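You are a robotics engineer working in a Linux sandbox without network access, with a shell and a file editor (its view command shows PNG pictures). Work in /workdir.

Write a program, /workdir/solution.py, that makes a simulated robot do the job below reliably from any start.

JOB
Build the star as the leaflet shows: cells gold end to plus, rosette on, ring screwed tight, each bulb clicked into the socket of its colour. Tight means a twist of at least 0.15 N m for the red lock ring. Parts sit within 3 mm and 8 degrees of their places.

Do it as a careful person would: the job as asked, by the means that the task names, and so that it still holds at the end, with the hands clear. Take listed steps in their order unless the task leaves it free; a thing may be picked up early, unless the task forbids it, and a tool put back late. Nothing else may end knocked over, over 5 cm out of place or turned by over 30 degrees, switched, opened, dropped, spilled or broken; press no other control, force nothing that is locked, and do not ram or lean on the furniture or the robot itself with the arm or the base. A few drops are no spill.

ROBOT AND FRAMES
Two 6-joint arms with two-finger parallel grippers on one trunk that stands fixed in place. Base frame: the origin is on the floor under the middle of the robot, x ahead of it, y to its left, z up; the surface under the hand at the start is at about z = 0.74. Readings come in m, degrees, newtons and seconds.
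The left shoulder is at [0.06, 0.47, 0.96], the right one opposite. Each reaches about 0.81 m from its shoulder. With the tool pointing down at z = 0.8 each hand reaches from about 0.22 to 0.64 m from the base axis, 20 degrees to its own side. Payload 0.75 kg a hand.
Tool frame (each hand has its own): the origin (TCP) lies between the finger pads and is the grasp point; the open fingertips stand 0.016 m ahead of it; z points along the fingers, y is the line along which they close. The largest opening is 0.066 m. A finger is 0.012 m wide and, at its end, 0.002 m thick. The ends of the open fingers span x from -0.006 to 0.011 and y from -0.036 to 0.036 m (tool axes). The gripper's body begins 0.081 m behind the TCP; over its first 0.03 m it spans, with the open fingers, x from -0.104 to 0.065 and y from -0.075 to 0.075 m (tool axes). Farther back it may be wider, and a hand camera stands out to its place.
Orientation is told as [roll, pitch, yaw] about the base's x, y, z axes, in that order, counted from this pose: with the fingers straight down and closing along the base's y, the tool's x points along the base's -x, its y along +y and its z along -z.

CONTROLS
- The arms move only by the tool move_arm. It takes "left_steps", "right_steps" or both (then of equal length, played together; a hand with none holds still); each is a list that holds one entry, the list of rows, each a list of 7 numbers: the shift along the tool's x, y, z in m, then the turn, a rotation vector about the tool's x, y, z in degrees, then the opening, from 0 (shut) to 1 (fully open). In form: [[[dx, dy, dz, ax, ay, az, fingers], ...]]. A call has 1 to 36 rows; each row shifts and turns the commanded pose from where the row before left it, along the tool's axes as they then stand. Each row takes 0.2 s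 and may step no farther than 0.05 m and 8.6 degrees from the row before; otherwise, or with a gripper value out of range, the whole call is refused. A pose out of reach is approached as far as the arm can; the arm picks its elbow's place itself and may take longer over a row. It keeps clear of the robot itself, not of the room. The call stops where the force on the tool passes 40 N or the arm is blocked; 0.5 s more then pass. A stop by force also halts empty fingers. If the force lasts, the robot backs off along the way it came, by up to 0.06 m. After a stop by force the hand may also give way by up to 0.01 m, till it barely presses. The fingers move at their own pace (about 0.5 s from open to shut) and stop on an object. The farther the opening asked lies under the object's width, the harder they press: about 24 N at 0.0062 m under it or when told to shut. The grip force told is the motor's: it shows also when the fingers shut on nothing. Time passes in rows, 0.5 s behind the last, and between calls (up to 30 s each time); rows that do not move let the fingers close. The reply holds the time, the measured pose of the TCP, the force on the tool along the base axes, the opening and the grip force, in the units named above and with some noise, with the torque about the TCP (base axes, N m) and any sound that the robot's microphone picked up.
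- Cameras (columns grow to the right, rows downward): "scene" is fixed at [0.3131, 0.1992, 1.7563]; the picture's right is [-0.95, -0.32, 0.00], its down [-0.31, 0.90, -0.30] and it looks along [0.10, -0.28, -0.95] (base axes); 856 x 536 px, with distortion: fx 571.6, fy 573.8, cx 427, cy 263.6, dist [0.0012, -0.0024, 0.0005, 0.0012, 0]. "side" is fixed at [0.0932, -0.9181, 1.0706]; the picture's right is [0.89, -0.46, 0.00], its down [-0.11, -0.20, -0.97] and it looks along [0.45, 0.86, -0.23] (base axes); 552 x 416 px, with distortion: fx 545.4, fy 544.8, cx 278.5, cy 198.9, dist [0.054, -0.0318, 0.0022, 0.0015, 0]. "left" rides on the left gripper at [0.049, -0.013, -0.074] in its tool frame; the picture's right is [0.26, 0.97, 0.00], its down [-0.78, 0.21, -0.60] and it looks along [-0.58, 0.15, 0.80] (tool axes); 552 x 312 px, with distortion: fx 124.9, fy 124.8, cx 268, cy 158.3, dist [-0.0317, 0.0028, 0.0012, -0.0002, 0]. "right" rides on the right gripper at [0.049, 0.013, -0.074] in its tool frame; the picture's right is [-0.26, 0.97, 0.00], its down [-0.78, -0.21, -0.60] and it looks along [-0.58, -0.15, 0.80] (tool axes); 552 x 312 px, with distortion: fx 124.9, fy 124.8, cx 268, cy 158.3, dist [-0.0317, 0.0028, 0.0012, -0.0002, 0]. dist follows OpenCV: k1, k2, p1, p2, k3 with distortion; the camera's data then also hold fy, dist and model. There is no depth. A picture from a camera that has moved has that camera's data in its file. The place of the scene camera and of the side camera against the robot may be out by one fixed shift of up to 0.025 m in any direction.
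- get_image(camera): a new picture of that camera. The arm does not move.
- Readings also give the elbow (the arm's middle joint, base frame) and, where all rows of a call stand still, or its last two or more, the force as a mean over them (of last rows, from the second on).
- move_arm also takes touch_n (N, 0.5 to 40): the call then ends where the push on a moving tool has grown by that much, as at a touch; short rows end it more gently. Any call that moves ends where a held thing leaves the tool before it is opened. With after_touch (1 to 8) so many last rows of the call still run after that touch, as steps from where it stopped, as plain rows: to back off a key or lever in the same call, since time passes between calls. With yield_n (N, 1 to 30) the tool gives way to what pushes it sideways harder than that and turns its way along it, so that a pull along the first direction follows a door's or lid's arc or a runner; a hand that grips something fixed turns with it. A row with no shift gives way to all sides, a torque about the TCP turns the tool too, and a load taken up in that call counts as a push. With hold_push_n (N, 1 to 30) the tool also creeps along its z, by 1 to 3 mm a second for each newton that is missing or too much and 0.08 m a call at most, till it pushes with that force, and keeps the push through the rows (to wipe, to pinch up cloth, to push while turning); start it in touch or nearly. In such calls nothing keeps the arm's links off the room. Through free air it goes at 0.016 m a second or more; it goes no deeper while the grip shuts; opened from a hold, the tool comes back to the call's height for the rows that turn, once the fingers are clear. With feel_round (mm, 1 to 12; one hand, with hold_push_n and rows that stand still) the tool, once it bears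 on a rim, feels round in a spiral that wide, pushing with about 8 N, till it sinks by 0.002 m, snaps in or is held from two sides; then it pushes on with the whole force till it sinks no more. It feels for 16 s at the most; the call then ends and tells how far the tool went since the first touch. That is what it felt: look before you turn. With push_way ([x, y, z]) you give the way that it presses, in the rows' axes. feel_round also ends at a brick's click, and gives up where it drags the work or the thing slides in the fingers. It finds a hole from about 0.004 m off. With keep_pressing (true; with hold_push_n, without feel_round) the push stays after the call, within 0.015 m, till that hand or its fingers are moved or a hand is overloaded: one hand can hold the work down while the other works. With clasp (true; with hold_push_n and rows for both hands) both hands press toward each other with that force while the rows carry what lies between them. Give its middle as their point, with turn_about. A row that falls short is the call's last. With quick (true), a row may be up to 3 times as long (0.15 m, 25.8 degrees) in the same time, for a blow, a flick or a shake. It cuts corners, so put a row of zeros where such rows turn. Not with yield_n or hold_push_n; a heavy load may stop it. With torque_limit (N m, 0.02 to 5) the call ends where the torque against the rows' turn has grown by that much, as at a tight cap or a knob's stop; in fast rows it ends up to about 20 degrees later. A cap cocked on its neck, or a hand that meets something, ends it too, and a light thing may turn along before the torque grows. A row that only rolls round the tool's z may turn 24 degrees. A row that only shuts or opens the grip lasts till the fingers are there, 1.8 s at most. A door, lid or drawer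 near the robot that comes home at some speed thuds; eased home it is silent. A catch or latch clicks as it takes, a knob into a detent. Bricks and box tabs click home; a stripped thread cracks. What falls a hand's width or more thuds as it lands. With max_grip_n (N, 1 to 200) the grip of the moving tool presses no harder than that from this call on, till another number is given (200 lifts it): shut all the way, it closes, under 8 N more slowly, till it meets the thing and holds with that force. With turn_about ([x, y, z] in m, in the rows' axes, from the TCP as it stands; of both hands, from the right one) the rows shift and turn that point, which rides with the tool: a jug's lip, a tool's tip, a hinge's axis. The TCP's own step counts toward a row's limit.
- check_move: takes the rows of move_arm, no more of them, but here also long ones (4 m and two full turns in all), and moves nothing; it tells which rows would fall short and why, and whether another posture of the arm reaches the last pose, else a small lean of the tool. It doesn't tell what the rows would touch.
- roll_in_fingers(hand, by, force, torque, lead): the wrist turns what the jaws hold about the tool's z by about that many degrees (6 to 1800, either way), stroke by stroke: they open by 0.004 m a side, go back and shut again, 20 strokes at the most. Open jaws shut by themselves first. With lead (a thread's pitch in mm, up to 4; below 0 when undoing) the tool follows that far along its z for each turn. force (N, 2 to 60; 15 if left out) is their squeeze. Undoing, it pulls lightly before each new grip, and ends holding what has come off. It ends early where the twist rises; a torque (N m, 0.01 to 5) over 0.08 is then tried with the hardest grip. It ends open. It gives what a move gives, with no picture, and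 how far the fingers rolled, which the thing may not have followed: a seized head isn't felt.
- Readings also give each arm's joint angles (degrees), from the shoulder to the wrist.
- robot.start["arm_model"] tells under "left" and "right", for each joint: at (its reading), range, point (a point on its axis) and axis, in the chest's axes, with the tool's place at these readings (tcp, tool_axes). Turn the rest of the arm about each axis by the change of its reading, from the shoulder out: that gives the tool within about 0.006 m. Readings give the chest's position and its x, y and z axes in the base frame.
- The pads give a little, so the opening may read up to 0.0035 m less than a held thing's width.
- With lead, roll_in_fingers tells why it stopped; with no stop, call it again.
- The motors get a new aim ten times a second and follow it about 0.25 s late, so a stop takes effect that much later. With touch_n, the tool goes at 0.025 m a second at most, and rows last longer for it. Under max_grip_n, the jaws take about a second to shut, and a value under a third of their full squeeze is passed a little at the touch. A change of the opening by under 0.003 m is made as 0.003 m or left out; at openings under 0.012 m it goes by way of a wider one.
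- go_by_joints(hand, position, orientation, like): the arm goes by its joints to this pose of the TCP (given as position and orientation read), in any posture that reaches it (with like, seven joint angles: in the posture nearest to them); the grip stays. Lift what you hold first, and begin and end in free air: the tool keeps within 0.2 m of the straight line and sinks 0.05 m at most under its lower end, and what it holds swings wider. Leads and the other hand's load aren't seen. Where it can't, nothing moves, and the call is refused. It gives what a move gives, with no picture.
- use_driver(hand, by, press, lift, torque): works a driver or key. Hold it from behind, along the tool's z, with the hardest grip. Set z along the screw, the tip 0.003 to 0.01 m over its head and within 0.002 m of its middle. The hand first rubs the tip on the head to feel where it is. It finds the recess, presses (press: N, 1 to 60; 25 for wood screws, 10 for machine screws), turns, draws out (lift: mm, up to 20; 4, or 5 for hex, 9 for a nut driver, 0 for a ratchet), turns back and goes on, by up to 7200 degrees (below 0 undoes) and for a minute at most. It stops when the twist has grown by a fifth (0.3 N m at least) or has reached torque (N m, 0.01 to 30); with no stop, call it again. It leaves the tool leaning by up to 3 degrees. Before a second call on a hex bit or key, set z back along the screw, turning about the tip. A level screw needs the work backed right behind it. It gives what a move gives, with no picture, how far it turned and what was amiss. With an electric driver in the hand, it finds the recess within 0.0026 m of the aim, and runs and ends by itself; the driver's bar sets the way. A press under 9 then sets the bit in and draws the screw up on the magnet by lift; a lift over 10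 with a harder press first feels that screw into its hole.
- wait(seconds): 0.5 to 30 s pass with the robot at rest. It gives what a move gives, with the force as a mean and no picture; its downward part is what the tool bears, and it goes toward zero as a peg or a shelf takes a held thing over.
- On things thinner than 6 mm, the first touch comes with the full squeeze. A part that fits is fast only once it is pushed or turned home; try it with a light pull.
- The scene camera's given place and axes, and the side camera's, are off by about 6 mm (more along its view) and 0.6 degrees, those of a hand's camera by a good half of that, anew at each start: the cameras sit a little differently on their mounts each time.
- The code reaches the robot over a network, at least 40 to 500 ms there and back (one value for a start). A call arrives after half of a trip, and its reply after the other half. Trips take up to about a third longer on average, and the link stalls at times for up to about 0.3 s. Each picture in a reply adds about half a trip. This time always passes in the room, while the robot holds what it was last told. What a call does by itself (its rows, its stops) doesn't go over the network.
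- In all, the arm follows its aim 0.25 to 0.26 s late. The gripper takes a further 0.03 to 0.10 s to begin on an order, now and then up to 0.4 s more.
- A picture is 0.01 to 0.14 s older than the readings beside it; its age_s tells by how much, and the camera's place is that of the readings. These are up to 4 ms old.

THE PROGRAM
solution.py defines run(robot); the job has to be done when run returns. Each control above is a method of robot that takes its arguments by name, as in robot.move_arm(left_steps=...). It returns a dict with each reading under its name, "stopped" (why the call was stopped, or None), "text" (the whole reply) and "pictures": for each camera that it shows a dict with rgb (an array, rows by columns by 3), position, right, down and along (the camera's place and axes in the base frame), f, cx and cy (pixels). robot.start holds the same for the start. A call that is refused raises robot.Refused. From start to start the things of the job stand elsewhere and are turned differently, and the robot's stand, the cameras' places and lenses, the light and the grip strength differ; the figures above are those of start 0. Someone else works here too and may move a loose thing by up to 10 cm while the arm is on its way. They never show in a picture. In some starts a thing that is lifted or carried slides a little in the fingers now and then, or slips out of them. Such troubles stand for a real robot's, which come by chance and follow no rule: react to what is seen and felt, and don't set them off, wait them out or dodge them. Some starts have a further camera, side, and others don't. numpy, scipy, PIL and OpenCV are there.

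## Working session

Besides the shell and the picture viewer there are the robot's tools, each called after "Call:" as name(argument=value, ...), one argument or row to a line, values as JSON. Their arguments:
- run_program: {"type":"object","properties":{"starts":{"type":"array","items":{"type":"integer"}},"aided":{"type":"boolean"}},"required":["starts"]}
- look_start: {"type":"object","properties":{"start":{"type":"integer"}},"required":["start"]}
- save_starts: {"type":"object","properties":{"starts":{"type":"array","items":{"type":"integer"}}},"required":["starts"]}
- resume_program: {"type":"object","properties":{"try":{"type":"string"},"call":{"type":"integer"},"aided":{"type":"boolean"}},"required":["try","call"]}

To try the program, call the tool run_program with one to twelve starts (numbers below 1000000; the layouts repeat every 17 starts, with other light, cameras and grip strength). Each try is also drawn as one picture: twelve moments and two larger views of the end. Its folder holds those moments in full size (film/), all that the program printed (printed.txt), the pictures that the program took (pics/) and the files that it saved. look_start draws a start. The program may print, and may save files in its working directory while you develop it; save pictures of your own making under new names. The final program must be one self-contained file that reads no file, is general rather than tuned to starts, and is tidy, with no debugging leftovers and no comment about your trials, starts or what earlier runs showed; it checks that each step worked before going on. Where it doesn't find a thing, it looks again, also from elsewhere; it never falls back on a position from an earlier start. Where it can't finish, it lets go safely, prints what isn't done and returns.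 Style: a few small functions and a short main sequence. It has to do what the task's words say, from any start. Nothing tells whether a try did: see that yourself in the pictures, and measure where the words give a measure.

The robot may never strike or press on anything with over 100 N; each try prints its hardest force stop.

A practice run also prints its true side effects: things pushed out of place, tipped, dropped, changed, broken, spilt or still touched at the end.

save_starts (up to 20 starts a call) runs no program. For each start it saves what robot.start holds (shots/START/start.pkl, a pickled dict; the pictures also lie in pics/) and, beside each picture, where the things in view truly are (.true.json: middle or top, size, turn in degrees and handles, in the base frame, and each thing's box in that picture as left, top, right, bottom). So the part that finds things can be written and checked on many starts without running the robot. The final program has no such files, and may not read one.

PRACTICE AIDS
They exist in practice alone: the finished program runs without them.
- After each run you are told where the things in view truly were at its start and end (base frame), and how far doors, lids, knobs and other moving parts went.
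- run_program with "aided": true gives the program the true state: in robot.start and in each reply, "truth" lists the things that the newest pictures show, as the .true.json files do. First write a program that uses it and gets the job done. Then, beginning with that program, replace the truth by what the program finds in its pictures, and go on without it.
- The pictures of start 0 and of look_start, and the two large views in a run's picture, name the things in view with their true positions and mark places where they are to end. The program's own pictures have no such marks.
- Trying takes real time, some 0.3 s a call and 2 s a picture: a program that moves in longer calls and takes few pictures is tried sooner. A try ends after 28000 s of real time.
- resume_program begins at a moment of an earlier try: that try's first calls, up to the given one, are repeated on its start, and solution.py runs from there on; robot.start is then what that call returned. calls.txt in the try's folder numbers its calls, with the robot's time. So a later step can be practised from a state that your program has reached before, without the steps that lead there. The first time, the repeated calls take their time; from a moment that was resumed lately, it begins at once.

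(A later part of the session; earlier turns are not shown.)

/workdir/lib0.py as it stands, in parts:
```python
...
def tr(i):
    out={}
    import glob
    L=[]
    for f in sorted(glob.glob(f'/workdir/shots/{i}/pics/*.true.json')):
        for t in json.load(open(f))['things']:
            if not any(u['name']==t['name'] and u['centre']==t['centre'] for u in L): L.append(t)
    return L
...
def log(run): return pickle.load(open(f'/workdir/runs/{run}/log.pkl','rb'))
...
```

```bash
cd /workdir && ls -la . src runs && cat src/10_geometry.py src/20_vision.py
```

```text
.:
total 44100
drwxr-xr-x  8 agent agent     4096 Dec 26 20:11 .
drwxr-xr-x 22 root  root      4096 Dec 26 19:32 ..
-rw-r--r--  1 agent agent 45040623 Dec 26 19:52 cal0.pkl
-rw-r--r--  1 agent agent     4811 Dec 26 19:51 cal0.py
-rw-r--r--  1 agent agent     1295 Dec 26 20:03 dev.py
-rw-r--r--  1 agent agent      986 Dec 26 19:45 e1.py
-rw-r--r--  1 agent agent     1232 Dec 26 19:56 e2.py
-rw-r--r--  1 agent agent     1068 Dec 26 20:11 e3.py
-rw-r--r--  1 agent agent     1788 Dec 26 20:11 exlog.py
-rw-r--r--  1 agent agent     2105 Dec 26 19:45 exparm.py
-rw-r--r--  1 agent agent     2021 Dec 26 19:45 kin.py
-rw-r--r--  1 agent agent      798 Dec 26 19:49 lib0.py
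drwxr-xr-x  2 agent agent     4096 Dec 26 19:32 pics
drwxr-xr-x 10 agent agent     4096 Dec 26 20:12 runs
drwxr-xr-x 36 agent agent     4096 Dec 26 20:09 shots
-rw-r--r--  1 agent agent    27745 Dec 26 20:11 solution.py
drwxr-xr-x  2 agent agent     4096 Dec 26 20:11 src
drwxr-xr-x  3 agent agent     4096 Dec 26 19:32 start0
-rw-r--r--  1 agent agent      321 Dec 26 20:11 t.py
drwxr-xr-x  2 agent agent     4096 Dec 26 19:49 v
-rw-r--r--  1 agent agent     3237 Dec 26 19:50 vis0.py

runs:
total 40
drwxr-xr-x 10 agent agent 4096 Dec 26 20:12 .
drwxr-xr-x  8 agent agent 4096 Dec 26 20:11 ..
drwxr-xr-x  4 agent agent 4096 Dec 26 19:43 002_start0
drwxr-xr-x  4 agent agent 4096 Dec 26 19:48 003_start0
drwxr-xr-x  4 agent agent 4096 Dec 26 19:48 003_start3
drwxr-xr-x  4 agent agent 4096 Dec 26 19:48 003_start5
drwxr-xr-x  4 agent agent 4096 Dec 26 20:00 004_start3
drwxr-xr-x  4 agent agent 4096 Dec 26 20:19 006_start0
drwxr-xr-x  4 agent agent 4096 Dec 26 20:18 006_start11
drwxr-xr-x  4 agent agent 4096 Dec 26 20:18 006_start19

src:
total 40
drwxr-xr-x 2 agent agent  4096 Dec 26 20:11 .
drwxr-xr-x 8 agent agent  4096 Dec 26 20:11 ..
-rw-r--r-- 1 agent agent  4025 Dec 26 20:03 10_geometry.py
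-rw-r--r-- 1 agent agent  7825 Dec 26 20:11 20_vision.py
-rw-r--r-- 1 agent agent  1213 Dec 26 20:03 30_shapes.py
-rw-r--r-- 1 agent agent  1432 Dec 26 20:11 40_finding.py
-rw-r--r-- 1 agent agent 10394 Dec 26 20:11 50_arm.py
"""Build the pepper-light star: cells, rosette, lock ring, white bulb, coloured bulbs.

The arms are first calibrated on pictures of the star frame. Every part is then
measured with a hand camera before it is gripped, in the fingers and in its seat.
Lengths are in metres, angles in degrees, poses are 4 x 4 matrices.
"""
from collections import namedtuple
from itertools import product

import cv2
import numpy as np
from numpy.linalg import inv, norm
from scipy.optimize import least_squares
from scipy.spatial.transform import Rotation

UP = np.array([0.0, 0.0, 1.0])
TABLE = 0.74


class Trouble(Exception):
    """A step did not work out."""


# ---------------------------------------------------------------- geometry

def shift(x=0.0, y=0.0, z=0.0):
    pose = np.eye(4)
    pose[:3, 3] = x, y, z
    return pose


def turn(axis, angle):
    i, j = {"x": (1, 2), "y": (2, 0), "z": (0, 1)}[axis]
    pose = np.eye(4)
    pose[i, i] = pose[j, j] = np.cos(np.radians(angle))
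    pose[j, i] = np.sin(np.radians(angle))
    pose[i, j] = -pose[j, i]
    return pose


def from_step(step):
    """The pose of a shift followed by a rotation vector."""
    pose = shift(*step[:3])
    pose[:3, :3] = cv2.Rodrigues(np.radians(np.asarray(step[3:], float)))[0]
    return pose


def to_step(pose):
    return np.r_[pose[:3, 3], Rotation.from_matrix(pose[:3, :3]).as_rotvec(degrees=True)]


def apply(pose, points):
    return np.asarray(points) @ pose[:3, :3].T + pose[:3, 3]


def wrap(angle):
    return (angle + 180) % 360 - 180


def bearing(vector):
    return np.degrees(np.arctan2(vector[1], vector[0]))


def polar(radius, angle, z=0.0):
    angle = np.radians(angle)
    return np.stack(np.broadcast_arrays(radius * np.cos(angle), radius * np.sin(angle), z), -1)


def angle_between(a, b):
    return np.degrees(np.arccos(np.clip(a @ b / norm(a) / norm(b), -1, 1)))


def gap(a, b):
    """The level distance between two poses."""
    return norm(a[:2, 3] - b[:2, 3])


def pointing(point, heading, tilt):
    """The tool at a point, its fingers tilted from straight down toward a heading."""
    return shift(*point) @ turn("z", heading) @ turn("y", 180 - tilt)


# -------------------------------------------------------------- kinematics

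SHOULDER = {"left": np.array([0.06, 0.47, 0.96]), "right": np.array([0.06, -0.47, 0.96])}
UPPER_ARM, ELBOW_KINK, FOREARM, HAND = 0.30585, 11.227, 0.3, 0.1997
JOINT_LOW = np.array([-170, -95, 22, -168, -100, -168])
JOINT_HIGH = np.array([170, 66, 168, 168, 121, 168])


def forward(side, q):
    elbow = shift(*SHOULDER[side]) @ turn("z", q[0]) @ turn("y", q[1] + ELBOW_KINK) @ shift(z=UPPER_ARM)
    wrist = elbow @ turn("y", q[2] - ELBOW_KINK) @ shift(z=FOREARM)
    return wrist @ turn("z", q[3]) @ turn("y", q[4]) @ turn("z", q[5]) @ shift(z=HAND)


def postures(side, pose):
    """The joint angles that give a tool pose, one set for each way the wrist can bend."""
    wrist = pose[:3, 3] - HAND * pose[:3, 2] - SHOULDER[side]
    span = norm(wrist)
    if not 0.05 < span < UPPER_ARM + FOREARM:
        return []
    bend = np.degrees(np.arccos((span**2 - UPPER_ARM**2 - FOREARM**2) / (2 * UPPER_ARM * FOREARM)))
    rise = np.degrees(np.arccos((span**2 + UPPER_ARM**2 - FOREARM**2) / (2 * UPPER_ARM * span)))
    arm = [bearing(wrist), angle_between(wrist, UP) - rise - ELBOW_KINK, bend + ELBOW_KINK]
    rest = (turn("z", arm[0]) @ turn("y", arm[1] + arm[2]))[:3, :3].T @ pose[:3, :3]
    roll, pitch, spin = bearing(rest[:, 2]), angle_between(rest[:, 2], UP), bearing(rest[2] * [-1, 1, 1])
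    return [np.r_[arm, roll, pitch, spin], np.r_[arm, wrap(roll + 180), -pitch, wrap(spin + 180)]]


def jacobian(side, q, point):
    """The shift of a point in the tool's frame, and the tool's turn, for one degree of each joint."""
    here = forward(side, q)
    moved = [forward(side, q + 0.01 * unit) for unit in np.eye(6)]
    return np.array([np.r_[apply(pose, point) - apply(here, point), to_step(pose @ inv(here))[3:]]
                     for pose in moved]).T / 0.01


# ------------------------------------------------------------------ vision

# Hue from, hue span, saturation from and to, and value from and to, with the star's board as white.
COLOURS = {
    "red": (338, 31, 0.45, 1, 0.25, 9),
    "orange": (10, 24, 0.66, 1, 0.4, 9),
    "yellow": (42, 26, 0.5, 1, 0.35, 9),
    "green": (105, 60, 0.45, 1, 0.3, 9),
    "blue": (205, 45, 0.4, 1, 0.2, 9),
    "white": (0, 360, 0, 0.17, 0.66, 9),
    "gold": (30, 28, 0.52, 1, 0.3, 9),
    "dark green": (70, 120, 0.15, 1, 0, 0.5),
    "black": (0, 360, 0, 0.36, 0, 0.36),
    "dark": (0, 360, 0, 1, 0, 0.5),
    "table": (8, 24, 0.2, 0.62, 0.2, 0.85),
    "ground": (0, 70, 0.05, 0.7, 0.22, 0.85),
    "any": (0, 360, 0, 1, 0.02, 9),
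}
Edge = namedtuple("Edge", "inside outside points tangents")
Fit = namedtuple("Fit", "pose weights count share")


def within(hsv, bounds):
    start, span, pale, vivid, dim, bright = np.moveaxis(np.asarray(bounds, np.float32), -1, 0)
    return (((hsv[..., 0] - start) % 360 <= span) & (hsv[..., 1] >= pale) & (hsv[..., 1] <= vivid)
            & (hsv[..., 2] >= dim) & (hsv[..., 2] <= bright))


class View:
    """A picture, its colours balanced, with the camera's pose in the base frame."""

    def __init__(self, picture, pose, white):
        self.picture, self.pose = picture, pose
        self.rgb = (picture["rgb"] / white).astype(np.float32)

    def project(self, points):
        """The pixels of points; far off the picture for those that it does not show."""
        lens, local = self.picture, apply(inv(self.pose), points)
        depth = np.maximum(local[..., 2], 1e-3)
        x, y = local[..., 0] / depth, local[..., 1] / depth
        k1, k2, p1, p2, k3 = lens["dist"]
        r = np.minimum(x * x + y * y, 1.6 * (lens["cx"]**2 + lens["cy"]**2) / lens["f"]**2)
        gain = 1 + r * (k1 + r * (k2 + r * k3))
        u = x * gain + 2 * p1 * x * y + p2 * (r + 2 * x * x)
        v = y * gain + 2 * p2 * x * y + p1 * (r + 2 * y * y)
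        pixels = np.stack([lens["f"] * u + lens["cx"], lens["fy"] * v + lens["cy"]], -1)
        return np.where(local[..., 2:] > 0.01, pixels, -1e4)

    def sample(self, pixels):
        pixels = np.clip(pixels, -1e4, 1e4).astype(np.float32)
        return cv2.remap(self.rgb, pixels[..., 0], pixels[..., 1], cv2.INTER_LINEAR)

    def colours(self, points):
        """Hue, saturation and value at a two-dimensional array of points."""
        return cv2.cvtColor(self.sample(self.project(points)), cv2.COLOR_RGB2HSV)


def camera_pose(picture):
    pose = shift(*picture["position"])
    pose[:3, :3] = Rotation.from_matrix(np.c_[picture["right"], picture["down"], picture["along"]]).as_matrix()
    return pose


def find_edges(view, shape, pose, reach):
    """Search across a shape's outline for the changes of colour that it should show.

    Gives the outline's points, their normals in the picture, the pixels found and which were found.
    """
    edges = shape(apply(inv(pose), view.pose[:3, 3]))
    points, tangents = (np.concatenate([edge[k] for edge in edges]) for k in (2, 3))
    inside, outside = (np.concatenate([[COLOURS[edge[k]]] * len(edge.points) for edge in edges])[:, None]
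                       for k in (0, 1))
    pixels = view.project(apply(pose, points))
    along = view.project(apply(pose, points + 1e-5 * tangents / norm(tangents, axis=1)[:, None])) - pixels
    normals = along[:, ::-1] * [-1, 1] / (norm(along, axis=1)[:, None] + 1e-12)
    steps = np.arange(-reach - 2, reach + 2.1, 0.5)
    rgb = view.sample(pixels[:, None] + steps[:, None] * normals[:, None])
    hsv = cv2.cvtColor(rgb, cv2.COLOR_RGB2HSV)
    slope = np.pad(norm(rgb[:, 2:] - rgb[:, :-2], axis=2), ((0, 0), (1, 1)))
    own, other, middle = within(hsv, inside), within(hsv, outside), slope[:, 4:-4]
    fitting = (own[:, :-8] | own[:, 1:-7]) & other[:, 8:] & ~own[:, 8:]
    peak = (middle >= slope[:, 3:-5]) & (middle >= slope[:, 5:-3]) & (middle > 0.045)
    score = fitting * peak * np.sqrt(middle) * np.exp(-(steps[4:-4] / reach)**2)
    near = score.argmax(1)[:, None] + np.arange(2, 7)
    weight = np.take_along_axis(slope, near, 1)
    weight = weight - 0.5 * weight.min(1, keepdims=True) + 1e-9
    offset = (weight * steps[near]).sum(1) / weight.sum(1)
    return points, normals, pixels + offset[:, None] * normals, score.max(1) > 0


def fit(views, shape, guess, spread, reaches=(8, 5, 3, 2)):
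    """Move a shape onto its edges in the views; spread tells how far the guess may be off along its axes."""
    pose, probes = guess, np.diag([1e-5] * 3 + [1e-2] * 3)
    for reach in reaches:
        found = [find_edges(view, shape, pose, reach) for view in views]

        def misses(trial):
            return np.concatenate([((view.project(apply(trial, points[hit])) - pixels[hit]) * normals[hit]).sum(1)
                                   for view, (points, normals, pixels, hit) in zip(views, found)])

        for _ in range(4):
            miss = misses(pose)
            slopes = np.array([(misses(pose @ from_step(probe)) - miss) / probe.sum() for probe in probes]).T
            trust = 1 / (1 + (4 * miss / reach)**2) / (0.4 * reach)**2
            weights = slopes.T @ (slopes * trust[:, None])
            hold = 1 / np.square(spread)
            pull = slopes.T @ (trust * miss) + hold * to_step(inv(guess) @ pose)
            pose = pose @ from_step(-np.linalg.solve(weights + np.diag(hold), pull))
    count = int((np.abs(misses(pose)) < 0.9).sum())
    return Fit(pose, weights, count, count / sum(len(entry[0]) for entry in found))


def rim(inside, outside, radius, z, centre=(0, 0, 0), count=24):
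    """A circle about the z axis seen from above; a negative radius makes it the edge of a hole."""
    angles = np.arange(count) * 360 / count
    return Edge(inside, outside, polar(radius, angles, z) + centre, polar(1, angles + 90))


def flanks(inside, outside, profile, eye, count=8, centre=(0, 0, 0)):
    """The two sides that an eye sees of a body of revolution, given as pairs of height and radius."""
    heights, radii = np.transpose(profile)
    ends = np.linspace(heights[0], heights[-1], count + 1)
    z, eye = np.tile((ends[1:] + ends[:-1]) / 2, 2), eye - centre
    radius = np.interp(z, heights, radii)
    slope = np.tile(np.diff(np.interp(ends, heights, radii)) / np.diff(ends), 2)
    swing = np.degrees(np.arccos(np.clip((radius + slope * (eye[2] - z)) / (norm(eye[:2]) + 1e-9), -1, 1)))
    angles = bearing(eye) + swing * np.repeat([1, -1], count)
    points = polar(radius, angles, z)
    return Edge(inside, outside, points + centre, np.cross(polar(1, angles, -slope), points - eye))


MAP_CORNER, MAP_SIZE = np.array([0.17, -0.72]), np.array([0.66, 1.44])
TABLE_TINT = np.array([0.59, 0.45, 0.355])


def map_points(z, step):
    """A level grid over the table; rows go along x and columns along y."""
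    x, y = (MAP_CORNER[k] + step * np.arange(round(MAP_SIZE[k] / step)) for k in (0, 1))
    return np.stack(np.broadcast_arrays(x[:, None], y, z), -1)


def white_of(picture, pose, cast):
    """The colour of white in a picture: its level from the table, its cast from the star's board if in view."""
    raw = View(picture, pose, 1.0)
    rgb = raw.sample(raw.project(map_points(TABLE, 0.005)[14:-14, 34:-34])).reshape(1, -1, 3)
    hsv = cv2.cvtColor(rgb, cv2.COLOR_RGB2HSV)
    wood = within(hsv, (0, 45, 0.2, 0.7, 45, 255))
    if wood.sum() < 50:
        return 220 * (np.ones(3) if cast is None else cast)
    white = np.median(rgb[wood], 0) / TABLE_TINT
    if cast is not None:
        white = white[0] * cast
    board = within(cv2.cvtColor((rgb / white).astype(np.float32), cv2.COLOR_RGB2HSV), COLOURS["white"])
    board &= rgb.max(2) < 252
    if cast is None and board.sum() > 300:
        white = white[0] * np.median(rgb[board] / rgb[board][:, :1], 0)
    return white
```

```bash
cd /workdir && cat src/30_shapes.py src/40_finding.py src/50_arm.py
```

```text
# ------------------------------------------------------------------ shapes

BOARD, SOCKET_TOP, SHOULDER_TOP, POST_TOP = 0.012, 0.026, 0.0474, 0.0614
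SOCKET_ANGLE = {"orange": 18, "red": 90, "yellow": 162, "green": 234, "blue": 306}
SOCKETS = {colour: polar(0.113, angle) for colour, angle in SOCKET_ANGLE.items()}
STAR_CORNERS = polar(np.tile([0.1665, 0.0787], 5), 18 + 36 * np.arange(10), BOARD)


def star_shape(eye):
    """The frame has its origin on the table under the post, and its plus marks toward x."""
    edges = []
    for k, (a, b) in enumerate(zip(STAR_CORNERS, np.roll(STAR_CORNERS, -1, 0))):
        parts = np.linspace(0.05, 0.8, 12) if k % 2 else np.linspace(0.2, 0.95, 12)
        edges.append(Edge("white", "ground", a + parts[:, None] * (b - a), np.tile(b - a, (12, 1))))
    for colour, centre in SOCKETS.items():
        edges += [rim(colour, "white", 0.01645, BOARD + 0.0011, centre),
                  rim(colour, "dark", -0.0058, SOCKET_TOP, centre, 12)]
    return edges + [flanks("dark green", "white", [(0.016, 0.0168), (0.04, 0.0168)], eye, 5),
                    rim("dark green", "white", 0.0168, BOARD),
                    rim("white", "dark", -0.0059, POST_TOP, count=12)]


# ----------------------------------------------------------------- finding

LEVEL = (0.01, 0.01, 0.003, 0.6, 0.6, 4)


def find_star(view, spread=LEVEL):
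    """Match the white outline all over the table, then turn it by the colours of the sockets."""
    step, half = 0.004, 46
    white = within(view.colours(map_points(TABLE + BOARD, step)), COLOURS["white"]).astype(np.float32)
    matches = []
    for yaw in range(0, 72, 6):
        corners = apply(turn("z", yaw), STAR_CORNERS)[:, 1::-1] / step + half
        body = cv2.fillPoly(np.zeros((2 * half + 1,) * 2, np.float32), [np.round(corners).astype(np.int32)], 1)
        mask = 2.5 * body - 1.5 * cv2.dilate(body, np.ones((13, 13)))
        match = cv2.filter2D(white, -1, mask, borderType=cv2.BORDER_CONSTANT) / body.sum()
        place = MAP_CORNER + step * np.array(np.unravel_index(match.argmax(), match.shape))
        matches.append((match.max(), yaw, *place))
    score, yaw, x, y = max(matches)
    poses = [shift(x, y, TABLE) @ turn("z", yaw + 72 * k) for k in range(5)]
    disc = polar(np.array([[0.008], [0.013]]), np.arange(0, 360, 30), BOARD)
    guess = max(poses, key=lambda pose: sum(within(view.colours(apply(pose, disc + centre)), COLOURS[colour]).sum()
                                            for colour, centre in SOCKETS.items()))
    found = fit([view], star_shape, guess, spread)
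    return found if score > 0.2 and found.count > 70 else None


# -------------------------------------------------------------------- arms

FULL_OPENING = 0.066
TRAVEL_HEIGHT = 0.90
# Points of the gripper that may hang lowest.
HAND_CORNERS = np.array([[0, 0, 0.016], [0.065, 0, -0.081], [-0.104, 0, -0.094], [0, 0.075, -0.081], [0, -0.075, -0.081]])


def between(a, b, part):
    step = to_step(inv(a) @ b)
    return a @ from_step(part * step)


def row_count(a, b, stride, swing=6.0):
    step = to_step(inv(a) @ b)
    return int(max(norm(step[:3]) / stride, norm(step[3:]) / swing)) + 1


class Arm:
    """One arm: its calibration, its camera and moves that make up for the friction in its joints.

    Joint angles here are true ones, the readings plus the calibrated offsets.
    """

    def __init__(self, robot, side):
        self.robot, self.side, self.reply = robot, side, robot.start
        self.offsets, self.mount_error, self.cast = np.zeros(6), np.zeros(6), None
        self.command = self.read_pose()
        self.mount = inv(self.command) @ camera_pose(robot.start["pictures"][side])
        self.read_q = self.aim = self.read_joints(self.command)
        self.opening = FULL_OPENING
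        # How far each joint rests from its aim after turning backward (row 0) or forward (row 1).
        self.lags = np.array([[0.12, 1.5, 0.5, 0.2, 0.45, 0.2], [-0.12, -0.4, -0.3, -0.2, 0.0, -0.2]])
        self.lag = self.lags.mean(0)

    def reading(self, name):
        return self.reply[f"{self.side}_{name}"]

    def read_pose(self):
        roll, pitch, yaw = self.reading("orientation")
        return (shift(*self.reading("position")) @ turn("z", yaw) @ turn("y", pitch) @ turn("x", roll)
                @ turn("y", 180))

    def read_joints(self, pose, doubt=0.04):
        """The joint readings, made finer by the tool pose read with them."""
        q = np.delete(self.reading("joint angles"), 2) * ([-1, 1, 1, -1, 1, -1] if self.side == "left" else 1)
        scale = np.repeat([1e-4, 0.05], 3)
        for _ in range(1 if doubt < 0.1 else 2):
            here = forward(self.side, q)
            miss = np.r_[pose[:3, 3] - here[:3, 3], to_step(pose @ inv(here))[3:]] / scale
            slopes = jacobian(self.side, q, np.zeros(3)) / scale[:, None]
            q = q + np.linalg.solve(slopes.T @ slopes + np.eye(6) / doubt**2, slopes.T @ miss)
        return q

    @property
    def q(self):
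        return self.read_q + self.offsets

    @property
    def pose(self):
        return forward(self.side, self.q)

    def camera(self, tool):
        return tool @ self.mount @ from_step(self.mount_error)

    def look(self):
        picture = self.robot.get_image(camera=self.side)["pictures"][self.side]
        self.read_q = self.read_joints(camera_pose(picture) @ inv(self.mount), 0.5)
        pose = self.camera(self.pose)
        return View(picture, pose, white_of(picture, pose, self.cast))

    def solve(self, pose, near=None):
        """Joint angles for a pose with the wrist well bent, or the nearest to given ones; None if out of reach."""
        options = [q for q in postures(self.side, pose)
                   if np.all((q - self.offsets > JOINT_LOW - (near is not None) * 4)
                             & (q - self.offsets < JOINT_HIGH + (near is not None) * 4))]
        if near is not None:
            return min(options, key=lambda q: np.abs(q - near).sum(), default=None)
        return next((q for q in options if q[4] > 20), None)

    def take(self, reply):
        self.reply = reply
        self.read_q = self.read_joints(self.read_pose())
        if "commanded pose is now" in (reply["stopped"] or ""):
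            self.command, self.aim, self.lag = self.read_pose(), self.read_q, np.zeros(6)

    def send(self, aims, **options):
        """Play a list of motor aims as rows; tells whether they ran to their end."""
        rows = []
        for aim in aims:
            start, end = self.command, forward(self.side, aim)
            count = row_count(start, end, 0.048, 8.4)
            step = to_step(inv(start) @ between(start, end, 1 / count))
            for k in range(1, count + 1):
                pose = between(start, end, k / count)
                rows.append([*to_step(inv(self.command) @ pose).tolist(), self.opening / FULL_OPENING])
                self.command = pose
            self.aim = aim
        for first in range(0, len(rows), 36):
            self.take(self.robot.move_arm(**{f"{self.side}_steps": [rows[first:first + 36]]}, **options))
            if self.reply["stopped"]:
                return False
        return True

    def follow(self, path, hold=1, free=True, **options):
        """Go through joint angles, each joint aiming ahead by its lag; in free air the lags are learnt."""
        aims, start, last = [], self.q, self.q
        ways = np.zeros(6, int)
        for q in path:
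            turning = np.abs(q - last) > 0.03
            ways = np.where(turning, q > last, ways)
            self.lag = np.where(turning, self.lags[ways, range(6)], self.lag)
            last = np.where(turning, q, last)
            aims.append(q - self.offsets - self.lag)
        done = self.send(aims + aims[-1:] * hold, **options)
        if done and free:
            short = self.q - path[-1]
            for joint in np.flatnonzero(np.abs(last - start) > 0.03):
                self.lags[ways[joint], joint] += np.clip(0.8 * short[joint], -0.5, 0.5)
        return done

    def line(self, goal, stride=0.02, **options):
        """Go straight to a pose."""
        start, path = self.pose, [self.q]
        count = row_count(start, goal, stride)
        for k in range(1, count + 1):
            path.append(self.solve(between(start, goal, k / count), path[-1]))
            if path[-1] is None:
                raise Trouble(f"the {self.side} hand cannot reach a pose")
        return self.follow(path[1:], **options)

    def settle(self, goal, tolerance=0.001, point=(0, 0, 0), tries=4):
        """Correct until a point of the tool is where the goal puts it."""
        for _ in range(tries):
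            if norm((apply(self.pose, point) - apply(goal, point)) * [1, 1, 0.6]) < tolerance:
                break
            self.line(goal, hold=2)

    def raised(self, q, height):
        """The same tool attitude with the whole gripper above a height, as far as the arm reaches."""
        pose = forward(self.side, q)
        rise = max(0.0, height - apply(pose, HAND_CORNERS)[:, 2].min())
        inward = (SHOULDER[self.side] - pose[:3, 3]) * [1, 1, 0]
        for draw in np.arange(0, 0.2, 0.02):
            higher = self.solve(shift(*(rise * UP + draw * inward)) @ pose, q)
            if higher is not None:
                return higher
        return q

    def sweep(self, a, b, stride=0.035):
        count = max(row_count(forward(self.side, a), forward(self.side, b), stride), int(np.abs(b - a).max() / 7) + 1)
        return [a + (b - a) * k / count for k in range(1, count + 1)]

    def travel(self, goal, height=TRAVEL_HEIGHT):
        """Rise, swing over and come down to a pose."""
        end = self.solve(goal)
        if end is None:
            raise Trouble(f"the {self.side} hand cannot reach a pose")
        up, over = self.raised(self.q, height), self.raised(end, height)
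        path = (self.sweep(self.q, up) + [self.raised(q, height) for q in self.sweep(up, over)]
                + self.sweep(over, end, 0.025))
        if not self.follow(path, hold=2):
            raise Trouble(f"the {self.side} hand was {self.reply['stopped']}")

    def fingers(self, opening, **options):
        self.opening = opening
        self.send([self.aim], **options)
        return self.reading("opening")

    def park(self):
        sign = np.sign(SHOULDER[self.side][1])
        rest = pointing([0.25, 0.6 * sign, 1.0], 35 * sign, 0)
        if gap(self.pose, rest) > 0.03:
            self.travel(rest)

    def anchor(self):
        """Command the present aim as an absolute pose, so that both sides count rows from the same one."""
        roll, pitch, yaw = Rotation.from_matrix((self.command @ turn("y", 180))[:3, :3]).as_euler("xyz", degrees=True)
        self.take(self.robot.go_by_joints(hand=self.side, position=self.command[:3, 3].tolist(),
                                          orientation=[roll, pitch, yaw]))


# ------------------------------------------------------------- calibration

Sighting = namedtuple("Sighting", "arm session read_q seen root")


def sight_star(arm, session, guess):
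    """Measure the star in the hand camera's frame; None if it cannot be made out."""
    view = arm.look()
    loose = (0.02, 0.02, 0.015, 5, 5, 6)
    found = fit([view], star_shape, guess, loose, (10, 7, 4, 3, 2))
    if found.count < 150:
        other = find_star(view, loose)
        other = other and fit([view], star_shape, other.pose, loose)
        found = other if other and other.count > found.count else found
    if found.count < 100:
        return None
    if arm.cast is None:
        white = white_of(view.picture, view.pose, None)
        arm.cast = white / white[0]
    covariance = inv(found.weights + np.diag(1 / np.square(loose))) + np.diag(np.repeat([0.0005, 0.1], 3)**2)
    return Sighting(arm, session, arm.read_q, inv(view.pose) @ found.pose, np.linalg.cholesky(inv(covariance)).T)


def calibrate(arms, sightings, stars):
    """Fit joint offsets and camera mounts so that all sightings of a session agree; gives the stars' poses."""
    spread = np.r_[np.tile([2, 0.5, 0.5, 4, 2, 4, 0.003, 0.003, 0.004, 0.35, 0.35, 0.35], 2), 0.002,
                   np.tile([0.1, 0.1, 30], len(stars))]

    def unpack(values):
        values = values * spread
        for k, arm in enumerate(arms):
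            arm.offsets, arm.mount_error = values[12 * k:12 * k + 6], values[12 * k + 6:12 * k + 12]
        return [shift(star[0, 3] + x, star[1, 3] + y, TABLE + values[24]) @ turn("z", bearing(star[:, 0]) + yaw)
                for star, (x, y, yaw) in zip(stars, values[25:].reshape(-1, 3))]

    def misses(values):
        poses = unpack(values)
        return np.concatenate([values] + [
            root @ to_step(inv(arm.camera(forward(arm.side, q + arm.offsets)) @ seen) @ poses[session])
            for arm, session, q, seen, root in sightings])

    rough = least_squares(misses, np.zeros(len(spread)), max_nfev=6)
    return unpack(least_squares(misses, rough.x, loss="soft_l1", f_scale=2, max_nfev=10).x)
```

```bash
cd /workdir && cat lib0.py dev.py exlog.py e3.py
```

```text
import pickle,json,numpy as np,cv2
from PIL import Image
def st(i): return pickle.load(open(f'/workdir/shots/{i}/start.pkl','rb'))
def tr(i):
    out={}
    import glob
    L=[]
    for f in sorted(glob.glob(f'/workdir/shots/{i}/pics/*.true.json')):
        for t in json.load(open(f))['things']:
            if not any(u['name']==t['name'] and u['centre']==t['centre'] for u in L): L.append(t)
    return L
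def save(a,n,s=1):
    if s!=1: a=cv2.resize(a,None,fx=s,fy=s,interpolation=cv2.INTER_CUBIC)
    Image.fromarray(a).save(f'/workdir/v/{n}.png')
def log(run): return pickle.load(open(f'/workdir/runs/{run}/log.pkl','rb'))
def grid(ims,nc):
    ims=list(ims)
    while len(ims)%nc: ims.append(np.zeros_like(ims[0]))
    return np.vstack([np.hstack(ims[i:i+nc]) for i in range(0,len(ims),nc)])
import glob,sys
for _f in sorted(glob.glob('/workdir/src/[0-9]*.py')): exec(compile(open(_f).read(),_f,'exec'))
from lib0 import *
np.set_printoptions(linewidth=200,suppress=True,precision=2)
def star_true(things):
    t=[t for t in things if t['name']=='star frame'][0]
    return shift(*t['centre'][:2],TABLE)@turn('z',t['yaw'])@shift(y=-.0151)
def overlay(view,items,s=4,box=None,reach=2):
    im=cv2.resize(view.picture['rgb'],None,fx=s,fy=s,interpolation=cv2.INTER_CUBIC);allu=[]
    for shape,pose in items:
        P,N,U,hit=find_edges(view,shape,pose,reach);u=view.project(apply(pose,P));allu.append(u[u[:,0]>-1e3])
        for a,b,h in zip(u,U,hit):
            if np.abs(a).max()<3000:
                cv2.circle(im,tuple(np.round((a+.5)*s-.5).astype(int).tolist()),1,(0,255,255) if h else (255,0,255),-1)
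                if h: cv2.line(im,tuple(np.round((a+.5)*s-.5).astype(int).tolist()),tuple(np.round((b+.5)*s-.5).astype(int).tolist()),(0,255,255))
    if box is None: return im
    if len(box)==2:
        c=np.concatenate(allu);c=(c.min(0)+c.max(0))/2 if len(c) else np.array([276,156]);H,W=view.rgb.shape[:2]
        x=int(np.clip(c[0]-box[0]/2,0,W-box[0]));y=int(np.clip(c[1]-box[1]/2,0,H-box[1]));box=(x,y,x+box[0],y+box[1])
    return im[box[1]*s:box[3]*s,box[0]*s:box[2]*s]

import pickle,time
LOG=[]
np.set_printoptions(linewidth=200,suppress=True,precision=2)
_look=Arm.look
def look(self):
    v=_look(self)
    LOG.append(dict(h=self.side,pic=v.picture,pose=v.pose,tool=self.pose,read_q=self.read_q,n=self.robot._n,truth=self.reply.get('truth'),opening=self.reading('opening'),tag=TAG[0],cast=self.cast))
    return v
Arm.look=look
TAG=['']
def dump(**kw): pickle.dump(dict(views=LOG,**kw),open('log.pkl','wb'))
def true(r,name): return [t for t in r['truth'] if t['name']==name]
def mm(step): return np.round(np.asarray(step)*[1e3,1e3,1e3,1,1,1],1)
def scene(robot):
    p=robot.get_image(camera='scene')['pictures']['scene'];pose=camera_pose(p);return View(p,pose,white_of(p,pose,None))
def setup(robot):
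    arms=[Arm(robot,s) for s in('left','right')]
    for a in arms: a.park();a.anchor()
    v=scene(robot);star=find_star(v).pose
    S=[]
    for a in arms:
        hd=bearing(star[:3,3]-SHOULDER[a.side])
        for dh,tilt,roll,z in((0,25,0,.93),(35,35,0,.88),(30,10,-60,.9),(0,0,0,.87),(-30,10,60,.9),(-35,35,0,.88),(0,45,0,.87)):
            for back in np.arange(-.02,.3,.02):
                T=pointing(star[:3,3]*[1,1,0]-polar(back,hd,-z),hd+dh,tilt)@turn('z',roll)
                if a.solve(T) is not None: break
            else: continue
            a.travel(T,.85);s=sight_star(a,0,star)
            print(a.side,back.round(2),mm(to_step(inv(T)@a.pose)),s is not None)
            if s:
                S.append(s)
        a.park()
    star=calibrate(arms,S,[star])[0]
    for a in arms: print(a.side,a.offsets,mm(a.mount_error),a.lags.round(2).tolist())
    print('star',star[:3,3]*1e3,bearing(star[:,0]))
    for s in S: print(mm(to_step(inv(s.arm.camera(forward(s.arm.side,s.read_q+s.arm.offsets))@s.seen)@star)))
    return arms,star
def run(robot):
  try:
    arms,star=setup(robot)
    things=robot.start['truth']
    t=[t for t in things if t['name']=='star frame'][0];print('true',apply(shift(*t['centre'])@turn('z',t['yaw']),[0,-.0151,0])*1e3,t['yaw'])
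    for a in arms:
        for t in things:
            n=t['name'];p=np.array(t['centre']);hd=bearing(p-SHOULDER[a.side]);d=norm((p-SHOULDER[a.side])[:2])
            if n in('star frame','bulb holder','cell rest','leaflet') or ('bulb' in n)!=(a.side=='right'):continue
            TAG[0]=t
            for dh,tilt,z,roll in((0,10,.80,0),(25,35,.785,0),(0,10,.79,80)):
                for tt in(tilt,tilt+15,tilt+25):
                    T=pointing([*p[:2],z],hd+dh,tt)@turn('z',roll)
                    if a.solve(T) is not None and apply(T,HAND_CORNERS)[:,2].min()>.765: break
                else: continue
                a.travel(T,.83);e=[mm(to_step(inv(T)@a.pose))[:3]]
                for k in range(2): a.line(T,hold=2);e.append(mm(to_step(inv(T)@a.pose))[:3])
                print(n,*e);a.look()
        a.park()
  finally: dump()
```

```bash
cd /workdir && cat > t.py <<'EOF'
from dev import *
L=log('006_start0')['views']
print(len(L))
for i,v in enumerate(L):
    t=v['tag']
    print(i,v['h'],t and (t['name'],t['centre']))
print(L[20]['tag'])
print([t for t in tr(0)])
EOF
python3 t.py; cat runs/006_start19/printed.txt | head -80
```

```text
41
0 left 
1 left 
2 left 
3 left 
4 left 
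5 left 
6 left 
7 right 
8 right 
9 right 
10 right 
11 right 
12 right 
13 right 
14 left ('penlight cell', [0.332, 0.161, 0.747])
15 left ('penlight cell', [0.332, 0.161, 0.747])
16 left ('penlight cell', [0.332, 0.161, 0.747])
17 left ('penlight cell', [0.388, 0.214, 0.747])
18 left ('penlight cell', [0.388, 0.214, 0.747])
19 left ('penlight cell', [0.388, 0.214, 0.747])
20 left ('red lock ring', [0.574, 0.287, 0.746])
21 left ('red lock ring', [0.574, 0.287, 0.746])
22 left ('red lock ring', [0.574, 0.287, 0.746])
23 right ('green bulb', [0.405, -0.199, 0.751])
24 right ('green bulb', [0.405, -0.199, 0.751])
25 right ('green bulb', [0.405, -0.199, 0.751])
26 right ('white bulb', [0.593, -0.486, 0.751])
27 right ('white bulb', [0.593, -0.486, 0.751])
28 right ('white bulb', [0.593, -0.486, 0.751])
29 right ('red bulb', [0.423, -0.294, 0.751])
30 right ('red bulb', [0.423, -0.294, 0.751])
31 right ('red bulb', [0.423, -0.294, 0.751])
32 right ('orange bulb', [0.725, -0.36, 0.751])
33 right ('orange bulb', [0.725, -0.36, 0.751])
34 right ('orange bulb', [0.725, -0.36, 0.751])
35 right ('blue bulb', [0.346, -0.365, 0.751])
36 right ('blue bulb', [0.346, -0.365, 0.751])
37 right ('blue bulb', [0.346, -0.365, 0.751])
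38 right ('yellow bulb', [0.692, -0.272, 0.751])
39 right ('yellow bulb', [0.692, -0.272, 0.751])
40 right ('yellow bulb', [0.692, -0.272, 0.751])
{'name': 'red lock ring', 'centre': [0.574, 0.287, 0.746], 'size': [0.04, 0.04, 0.013], 'yaw': 98.0, 'tilt': 0, 'foot_top_z': [0.74, 0.753]}
[{'name': 'star frame', 'centre': [0.594, -0.065, 0.771], 'size': [0.301, 0.286, 0.063], 'yaw': 179.0, 'tilt': 0, 'foot_top_z': [0.74, 0.803], 'box': [193, 123, 250, 193]}, {'name': 'gold rosette', 'centre': [0.713, 0.17, 0.746], 'size': [0.122, 0.122, 0.013], 'yaw': 95.0, 'tilt': 0, 'foot_top_z': [0.74, 0.753], 'box': [251, 186, 278, 206]}, {'name': 'green bulb', 'centre': [0.405, -0.199, 0.751], 'size': [0.023, 0.023, 0.06], 'yaw': 11.0, 'tilt': 95, 'foot_top_z': [0.734, 0.769], 'box': [143, 97, 168, 108]}, {'name': 'white bulb', 'centre': [0.593, -0.486, 0.751], 'size': [0.023, 0.023, 0.06], 'yaw': 21.0, 'tilt': 95, 'foot_top_z': [0.734, 0.769]}, {'name': 'red bulb', 'centre': [0.423, -0.294, 0.751], 'size': [0.023, 0.023, 0.06], 'yaw': -116.0, 'tilt': 95, 'foot_top_z': [0.734, 0.769], 'box': [117, 93, 131, 110]}, {'name': 'orange bulb', 'centre': [0.725, -0.36, 0.751], 'size': [0.023, 0.023, 0.06], 'yaw': -97.0, 'tilt': 95, 'foot_top_z': [0.734, 0.769], 'box': [131, 176, 139, 183]}, {'name': 'blue bulb', 'centre': [0.346, -0.365, 0.751], 'size': [0.023, 0.023, 0.06], 'yaw': -121.0, 'tilt': 95, 'foot_top_z': [0.734, 0.769], 'box': [75, 53, 93, 74]}, {'name': 'yellow bulb', 'centre': [0.692, -0.272, 0.751], 'size': [0.023, 0.023, 0.06], 'yaw': -1.0, 'tilt': 95, 'foot_top_z': [0.734, 0.769], 'box': [148, 175, 163, 179]}, {'name': 'penlight cell', 'centre': [0.332, 0.161, 0.747], 'size': [0.05, 0.014, 0.014], 'yaw': 37.0, 'tilt': 0, 'foot_top_z': [0.74, 0.754], 'box': [283, 93, 294, 113]},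 {'name': 'penlight cell', 'centre': [0.388, 0.214, 0.747], 'size': [0.05, 0.014, 0.014], 'yaw': 108.0, 'tilt': 0, 'foot_top_z': [0.74, 0.754], 'box': [292, 125, 309, 130]}, {'name': 'red lock ring', 'centre': [0.574, 0.287, 0.746], 'size': [0.04, 0.04, 0.013], 'yaw': 98.0, 'tilt': 0, 'foot_top_z': [0.74, 0.753], 'box': [296, 173, 307, 183]}, {'name': 'bulb holder', 'centre': [0.56, -0.35, 0.749], 'size': [0.19, 0.11, 0.018], 'yaw': -90.0, 'tilt': 0, 'foot_top_z': [0.74, 0.758], 'box': [81, 118, 145, 134]}, {'name': 'cell rest', 'centre': [0.52, 0.19, 0.744], 'size': [0.07, 0.084, 0.008], 'yaw': -90.0, 'tilt': 0, 'foot_top_z': [0.74, 0.748], 'box': [269, 148, 294, 172]}]
left 0.04 [ 4.8  2.3  7.6 -0.7  0.9  0.2] True
left 0.02 [ 2.5 -0.5  4.4  0.2 -0.   0. ] True
left 0.08 [ 6.8  3.8 12.  -1.2  0.4  0.7] True
left 0.1 [-1.  -0.7 -2.  -0.3 -0.7 -0.5] True
left 0.08 [ 1.6 -5.8 15.   2.  -0.  -0.2] True
left 0.02 [ 6.6  1.6  4.8  0.2  0.5 -0.5] True
left -0.02 [ 5.2  0.1  3.7 -0.   0.2 -0. ] True
right -0.02 [ 5.5 -1.6 11.1  0.1  1.1  0.2] True
right -0.02 [13.7  3.6 19.2 -1.   1.4  1.2] True
right 0.04 [ 2.1  5.6 18.5 -2.   0.1  0.2] True
right 0.06 [ 0.2 -0.4  7.5  0.1  0.5 -0.3] True
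right 0.04 [ 0.9 -3.  10.8  1.1  0.1 -0. ] True
right -0.02 [-7.   2.9 -7.5 -0.7 -0.5  0.5] True
right -0.02 [ 8.6  2.2  6.3 -0.3  0.9 -0. ] True
left [ 1.8  -0.31  0.13 -4.35  0.61 -1.9 ] [ 2.8  1.4 -8.  -0.1  0.3  0.1] [[0.07, 2.5, 1.36, 0.06, 0.13, 0.17], [0.18, -0.05, 0.01, -0.09, -0.23, -0.2]]
right [-0.87 -0.12 -0.26  2.78  0.02  1.46] [0.4 1.  1.5 0.2 0.2 0.2] [[0.3, 2.32, 0.15, -0.03, 0.58, -0.19], [-0.13, 0.6, 0.18, 0.22, -0.37, 0.13]]
star [530.3  -26.82 739.96] 179.7199624308194
[-0.2 -0.1  0.5 -0.2  0.1  0.1]
[ 0.2  0.3 -0.1 -0.  -0.  -0.1]
[ 0.2 -0.4  0.3  0.1 -0.2 -0.1]
[-0.3 -0.4 -0.2 -0.   0.1 -0. ]
[ 0.1 -0.1 -0.   0.4 -0.  -0. ]
[ 0.  -0.3 -0.   0.  -0.   0. ]
[-0.   0.5  0.   0.1 -0.2 -0.1]
[-0.2  0.1  0.3  0.1  0.  -0.1]
[-0.2  0.3 -0.2 -0.  -0.   0. ]
[ 0.   0.1  0.2 -0.2  0.   0.1]
[ 0.2  0.2 -0.7 -0.   0.2  0.1]
[ 0.1  0.5  0.1 -0.1 -0.4  0. ]
[ 0.2 -0.6  0.4 -0.2 -0.1 -0. ]
[ 0.1 -0.1  0.1 -0.2 -0.3  0.2]
true [528.  -25.9 771. ] 180.0
gold rosette [ 7.3 -1.9  5. ] [ 2.1 -2.6  3.1] [-1.9 -1.5 -0.6]
gold rosette [1.9 2.3 3.8] [0.1 0.1 3.4] [ 2.3 -0.5  3.4]
gold rosette [ 1.7 -2.4  1. ] [ 0.4  4.1 -3.7] [ 1.6 -2.5  2.1]
penlight cell [-4.4 -0.9 -4.9] [-0.9 -0.8 -0.3] [ 1.2 -0.2  0.9]
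penlight cell [-10.5   0.8 -13.2] [-10.   1. -13.] [ -9.6   1.1 -12.9]
penlight cell [  3.   -0.9 -13.4] [ 1.4 -3.7 -9.4] [ 3.4 -5.4 -6.1]
penlight cell [ 8.1 -1.4  6.5] [ -8.4  -0.6 -24.3] [-2.9 -1.  -1.1]
penlight cell [ 5.2 -5.3 -3. ] [5.9 7.5 0.2] [-19.9  -8.9 -20.7]
penlight cell [ 0.2 -3.4  2.4] [ -1.8   7.6 -19.4] [ 4.8  4.8 -2. ]
red lock ring [ 0.7 -0.6 -0.3] [1.  2.3 1.4] [ -6.6   0.9 -15.4]
red lock ring [ 7.4 -6.3 -5. ] [10.5  5.  -1.4] [ 6.9 -4.3 -0.5]
red lock ring [ 1.7 -2.3  4.6] [ -1.    5.9 -11.3] [ 6.6 -1.5  2.7]
green bulb [-1.6  1.9 -2.1] [-1.5 -1.9  0.8] [ 1.8 -1.4  2.1]
green bulb [-0.7 -0.7 -1.9] [ 1.7 -0.2  0.4] [2.8 1.  1. ]
green bulb [-0.4  0.1 -0. ] [-1.1  0.3  0.6] [ 0.2 -2.7  1.1]
white bulb [-0.7 -0.7  1.1] [ 0.7 -1.4  2.1] [5.5 0.3 5.5]
white bulb [-2.4 -2.6 -2. ] [-0.2 -1.  -0.1] [3.3 1.1 2.2]
white bulb [ 1.5 -1.4  0.3] [ 1.7 -1.1  0.9] [ 0.6 -1.5  0.3]
red bulb [-4.   1.3 -3.6] [-0.7  1.   0. ] [-0.   0.2  0.3]
red bulb [-1.   0.2 -0.5] [-0.9 -1.4  0.6] [-7.  -3.2 -3.8]
orange bulb [-0.7 -3.7  1.2] [-1.2 -1.  -1.5] [1.6 2.6 0.4]
orange bulb [-0.7 -3.2 -1.1] [1.6 1.8 0.1] [-2.9 -1.1 -1.3]
orange bulb [-0.8 -1.7  0.5] [ 0.  -1.8  0.5] [-0.1 -0.4  0.2]
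blue bulb [-0.7  1.1 -1.2] [ 0.2 -2.5  0.4] [-1.9 -0.9 -2.2]
blue bulb [-2.1 -1.1 -0.1] [-0.9 -0.9  0.4] [-0.6 -0.2  0.4]
blue bulb [ 2.5 -1.5  2.2] [ 1.6 -0.8  1.7] [-0.5 -0.2 -0.5]
yellow bulb [ 3.1 -3.6  2.1] [-0.1 -3.4  2.1] [ 0.8 -1.9  1.2]
yellow bulb [-0.1  1.2 -0.7] [ 0.4 -0.   0.1] [1.2 0.2 0.7]
yellow bulb [ 4.1  0.5 -0. ] [ 0.  -1.7  2.7] [-0.1 -1.1  3.2]
```

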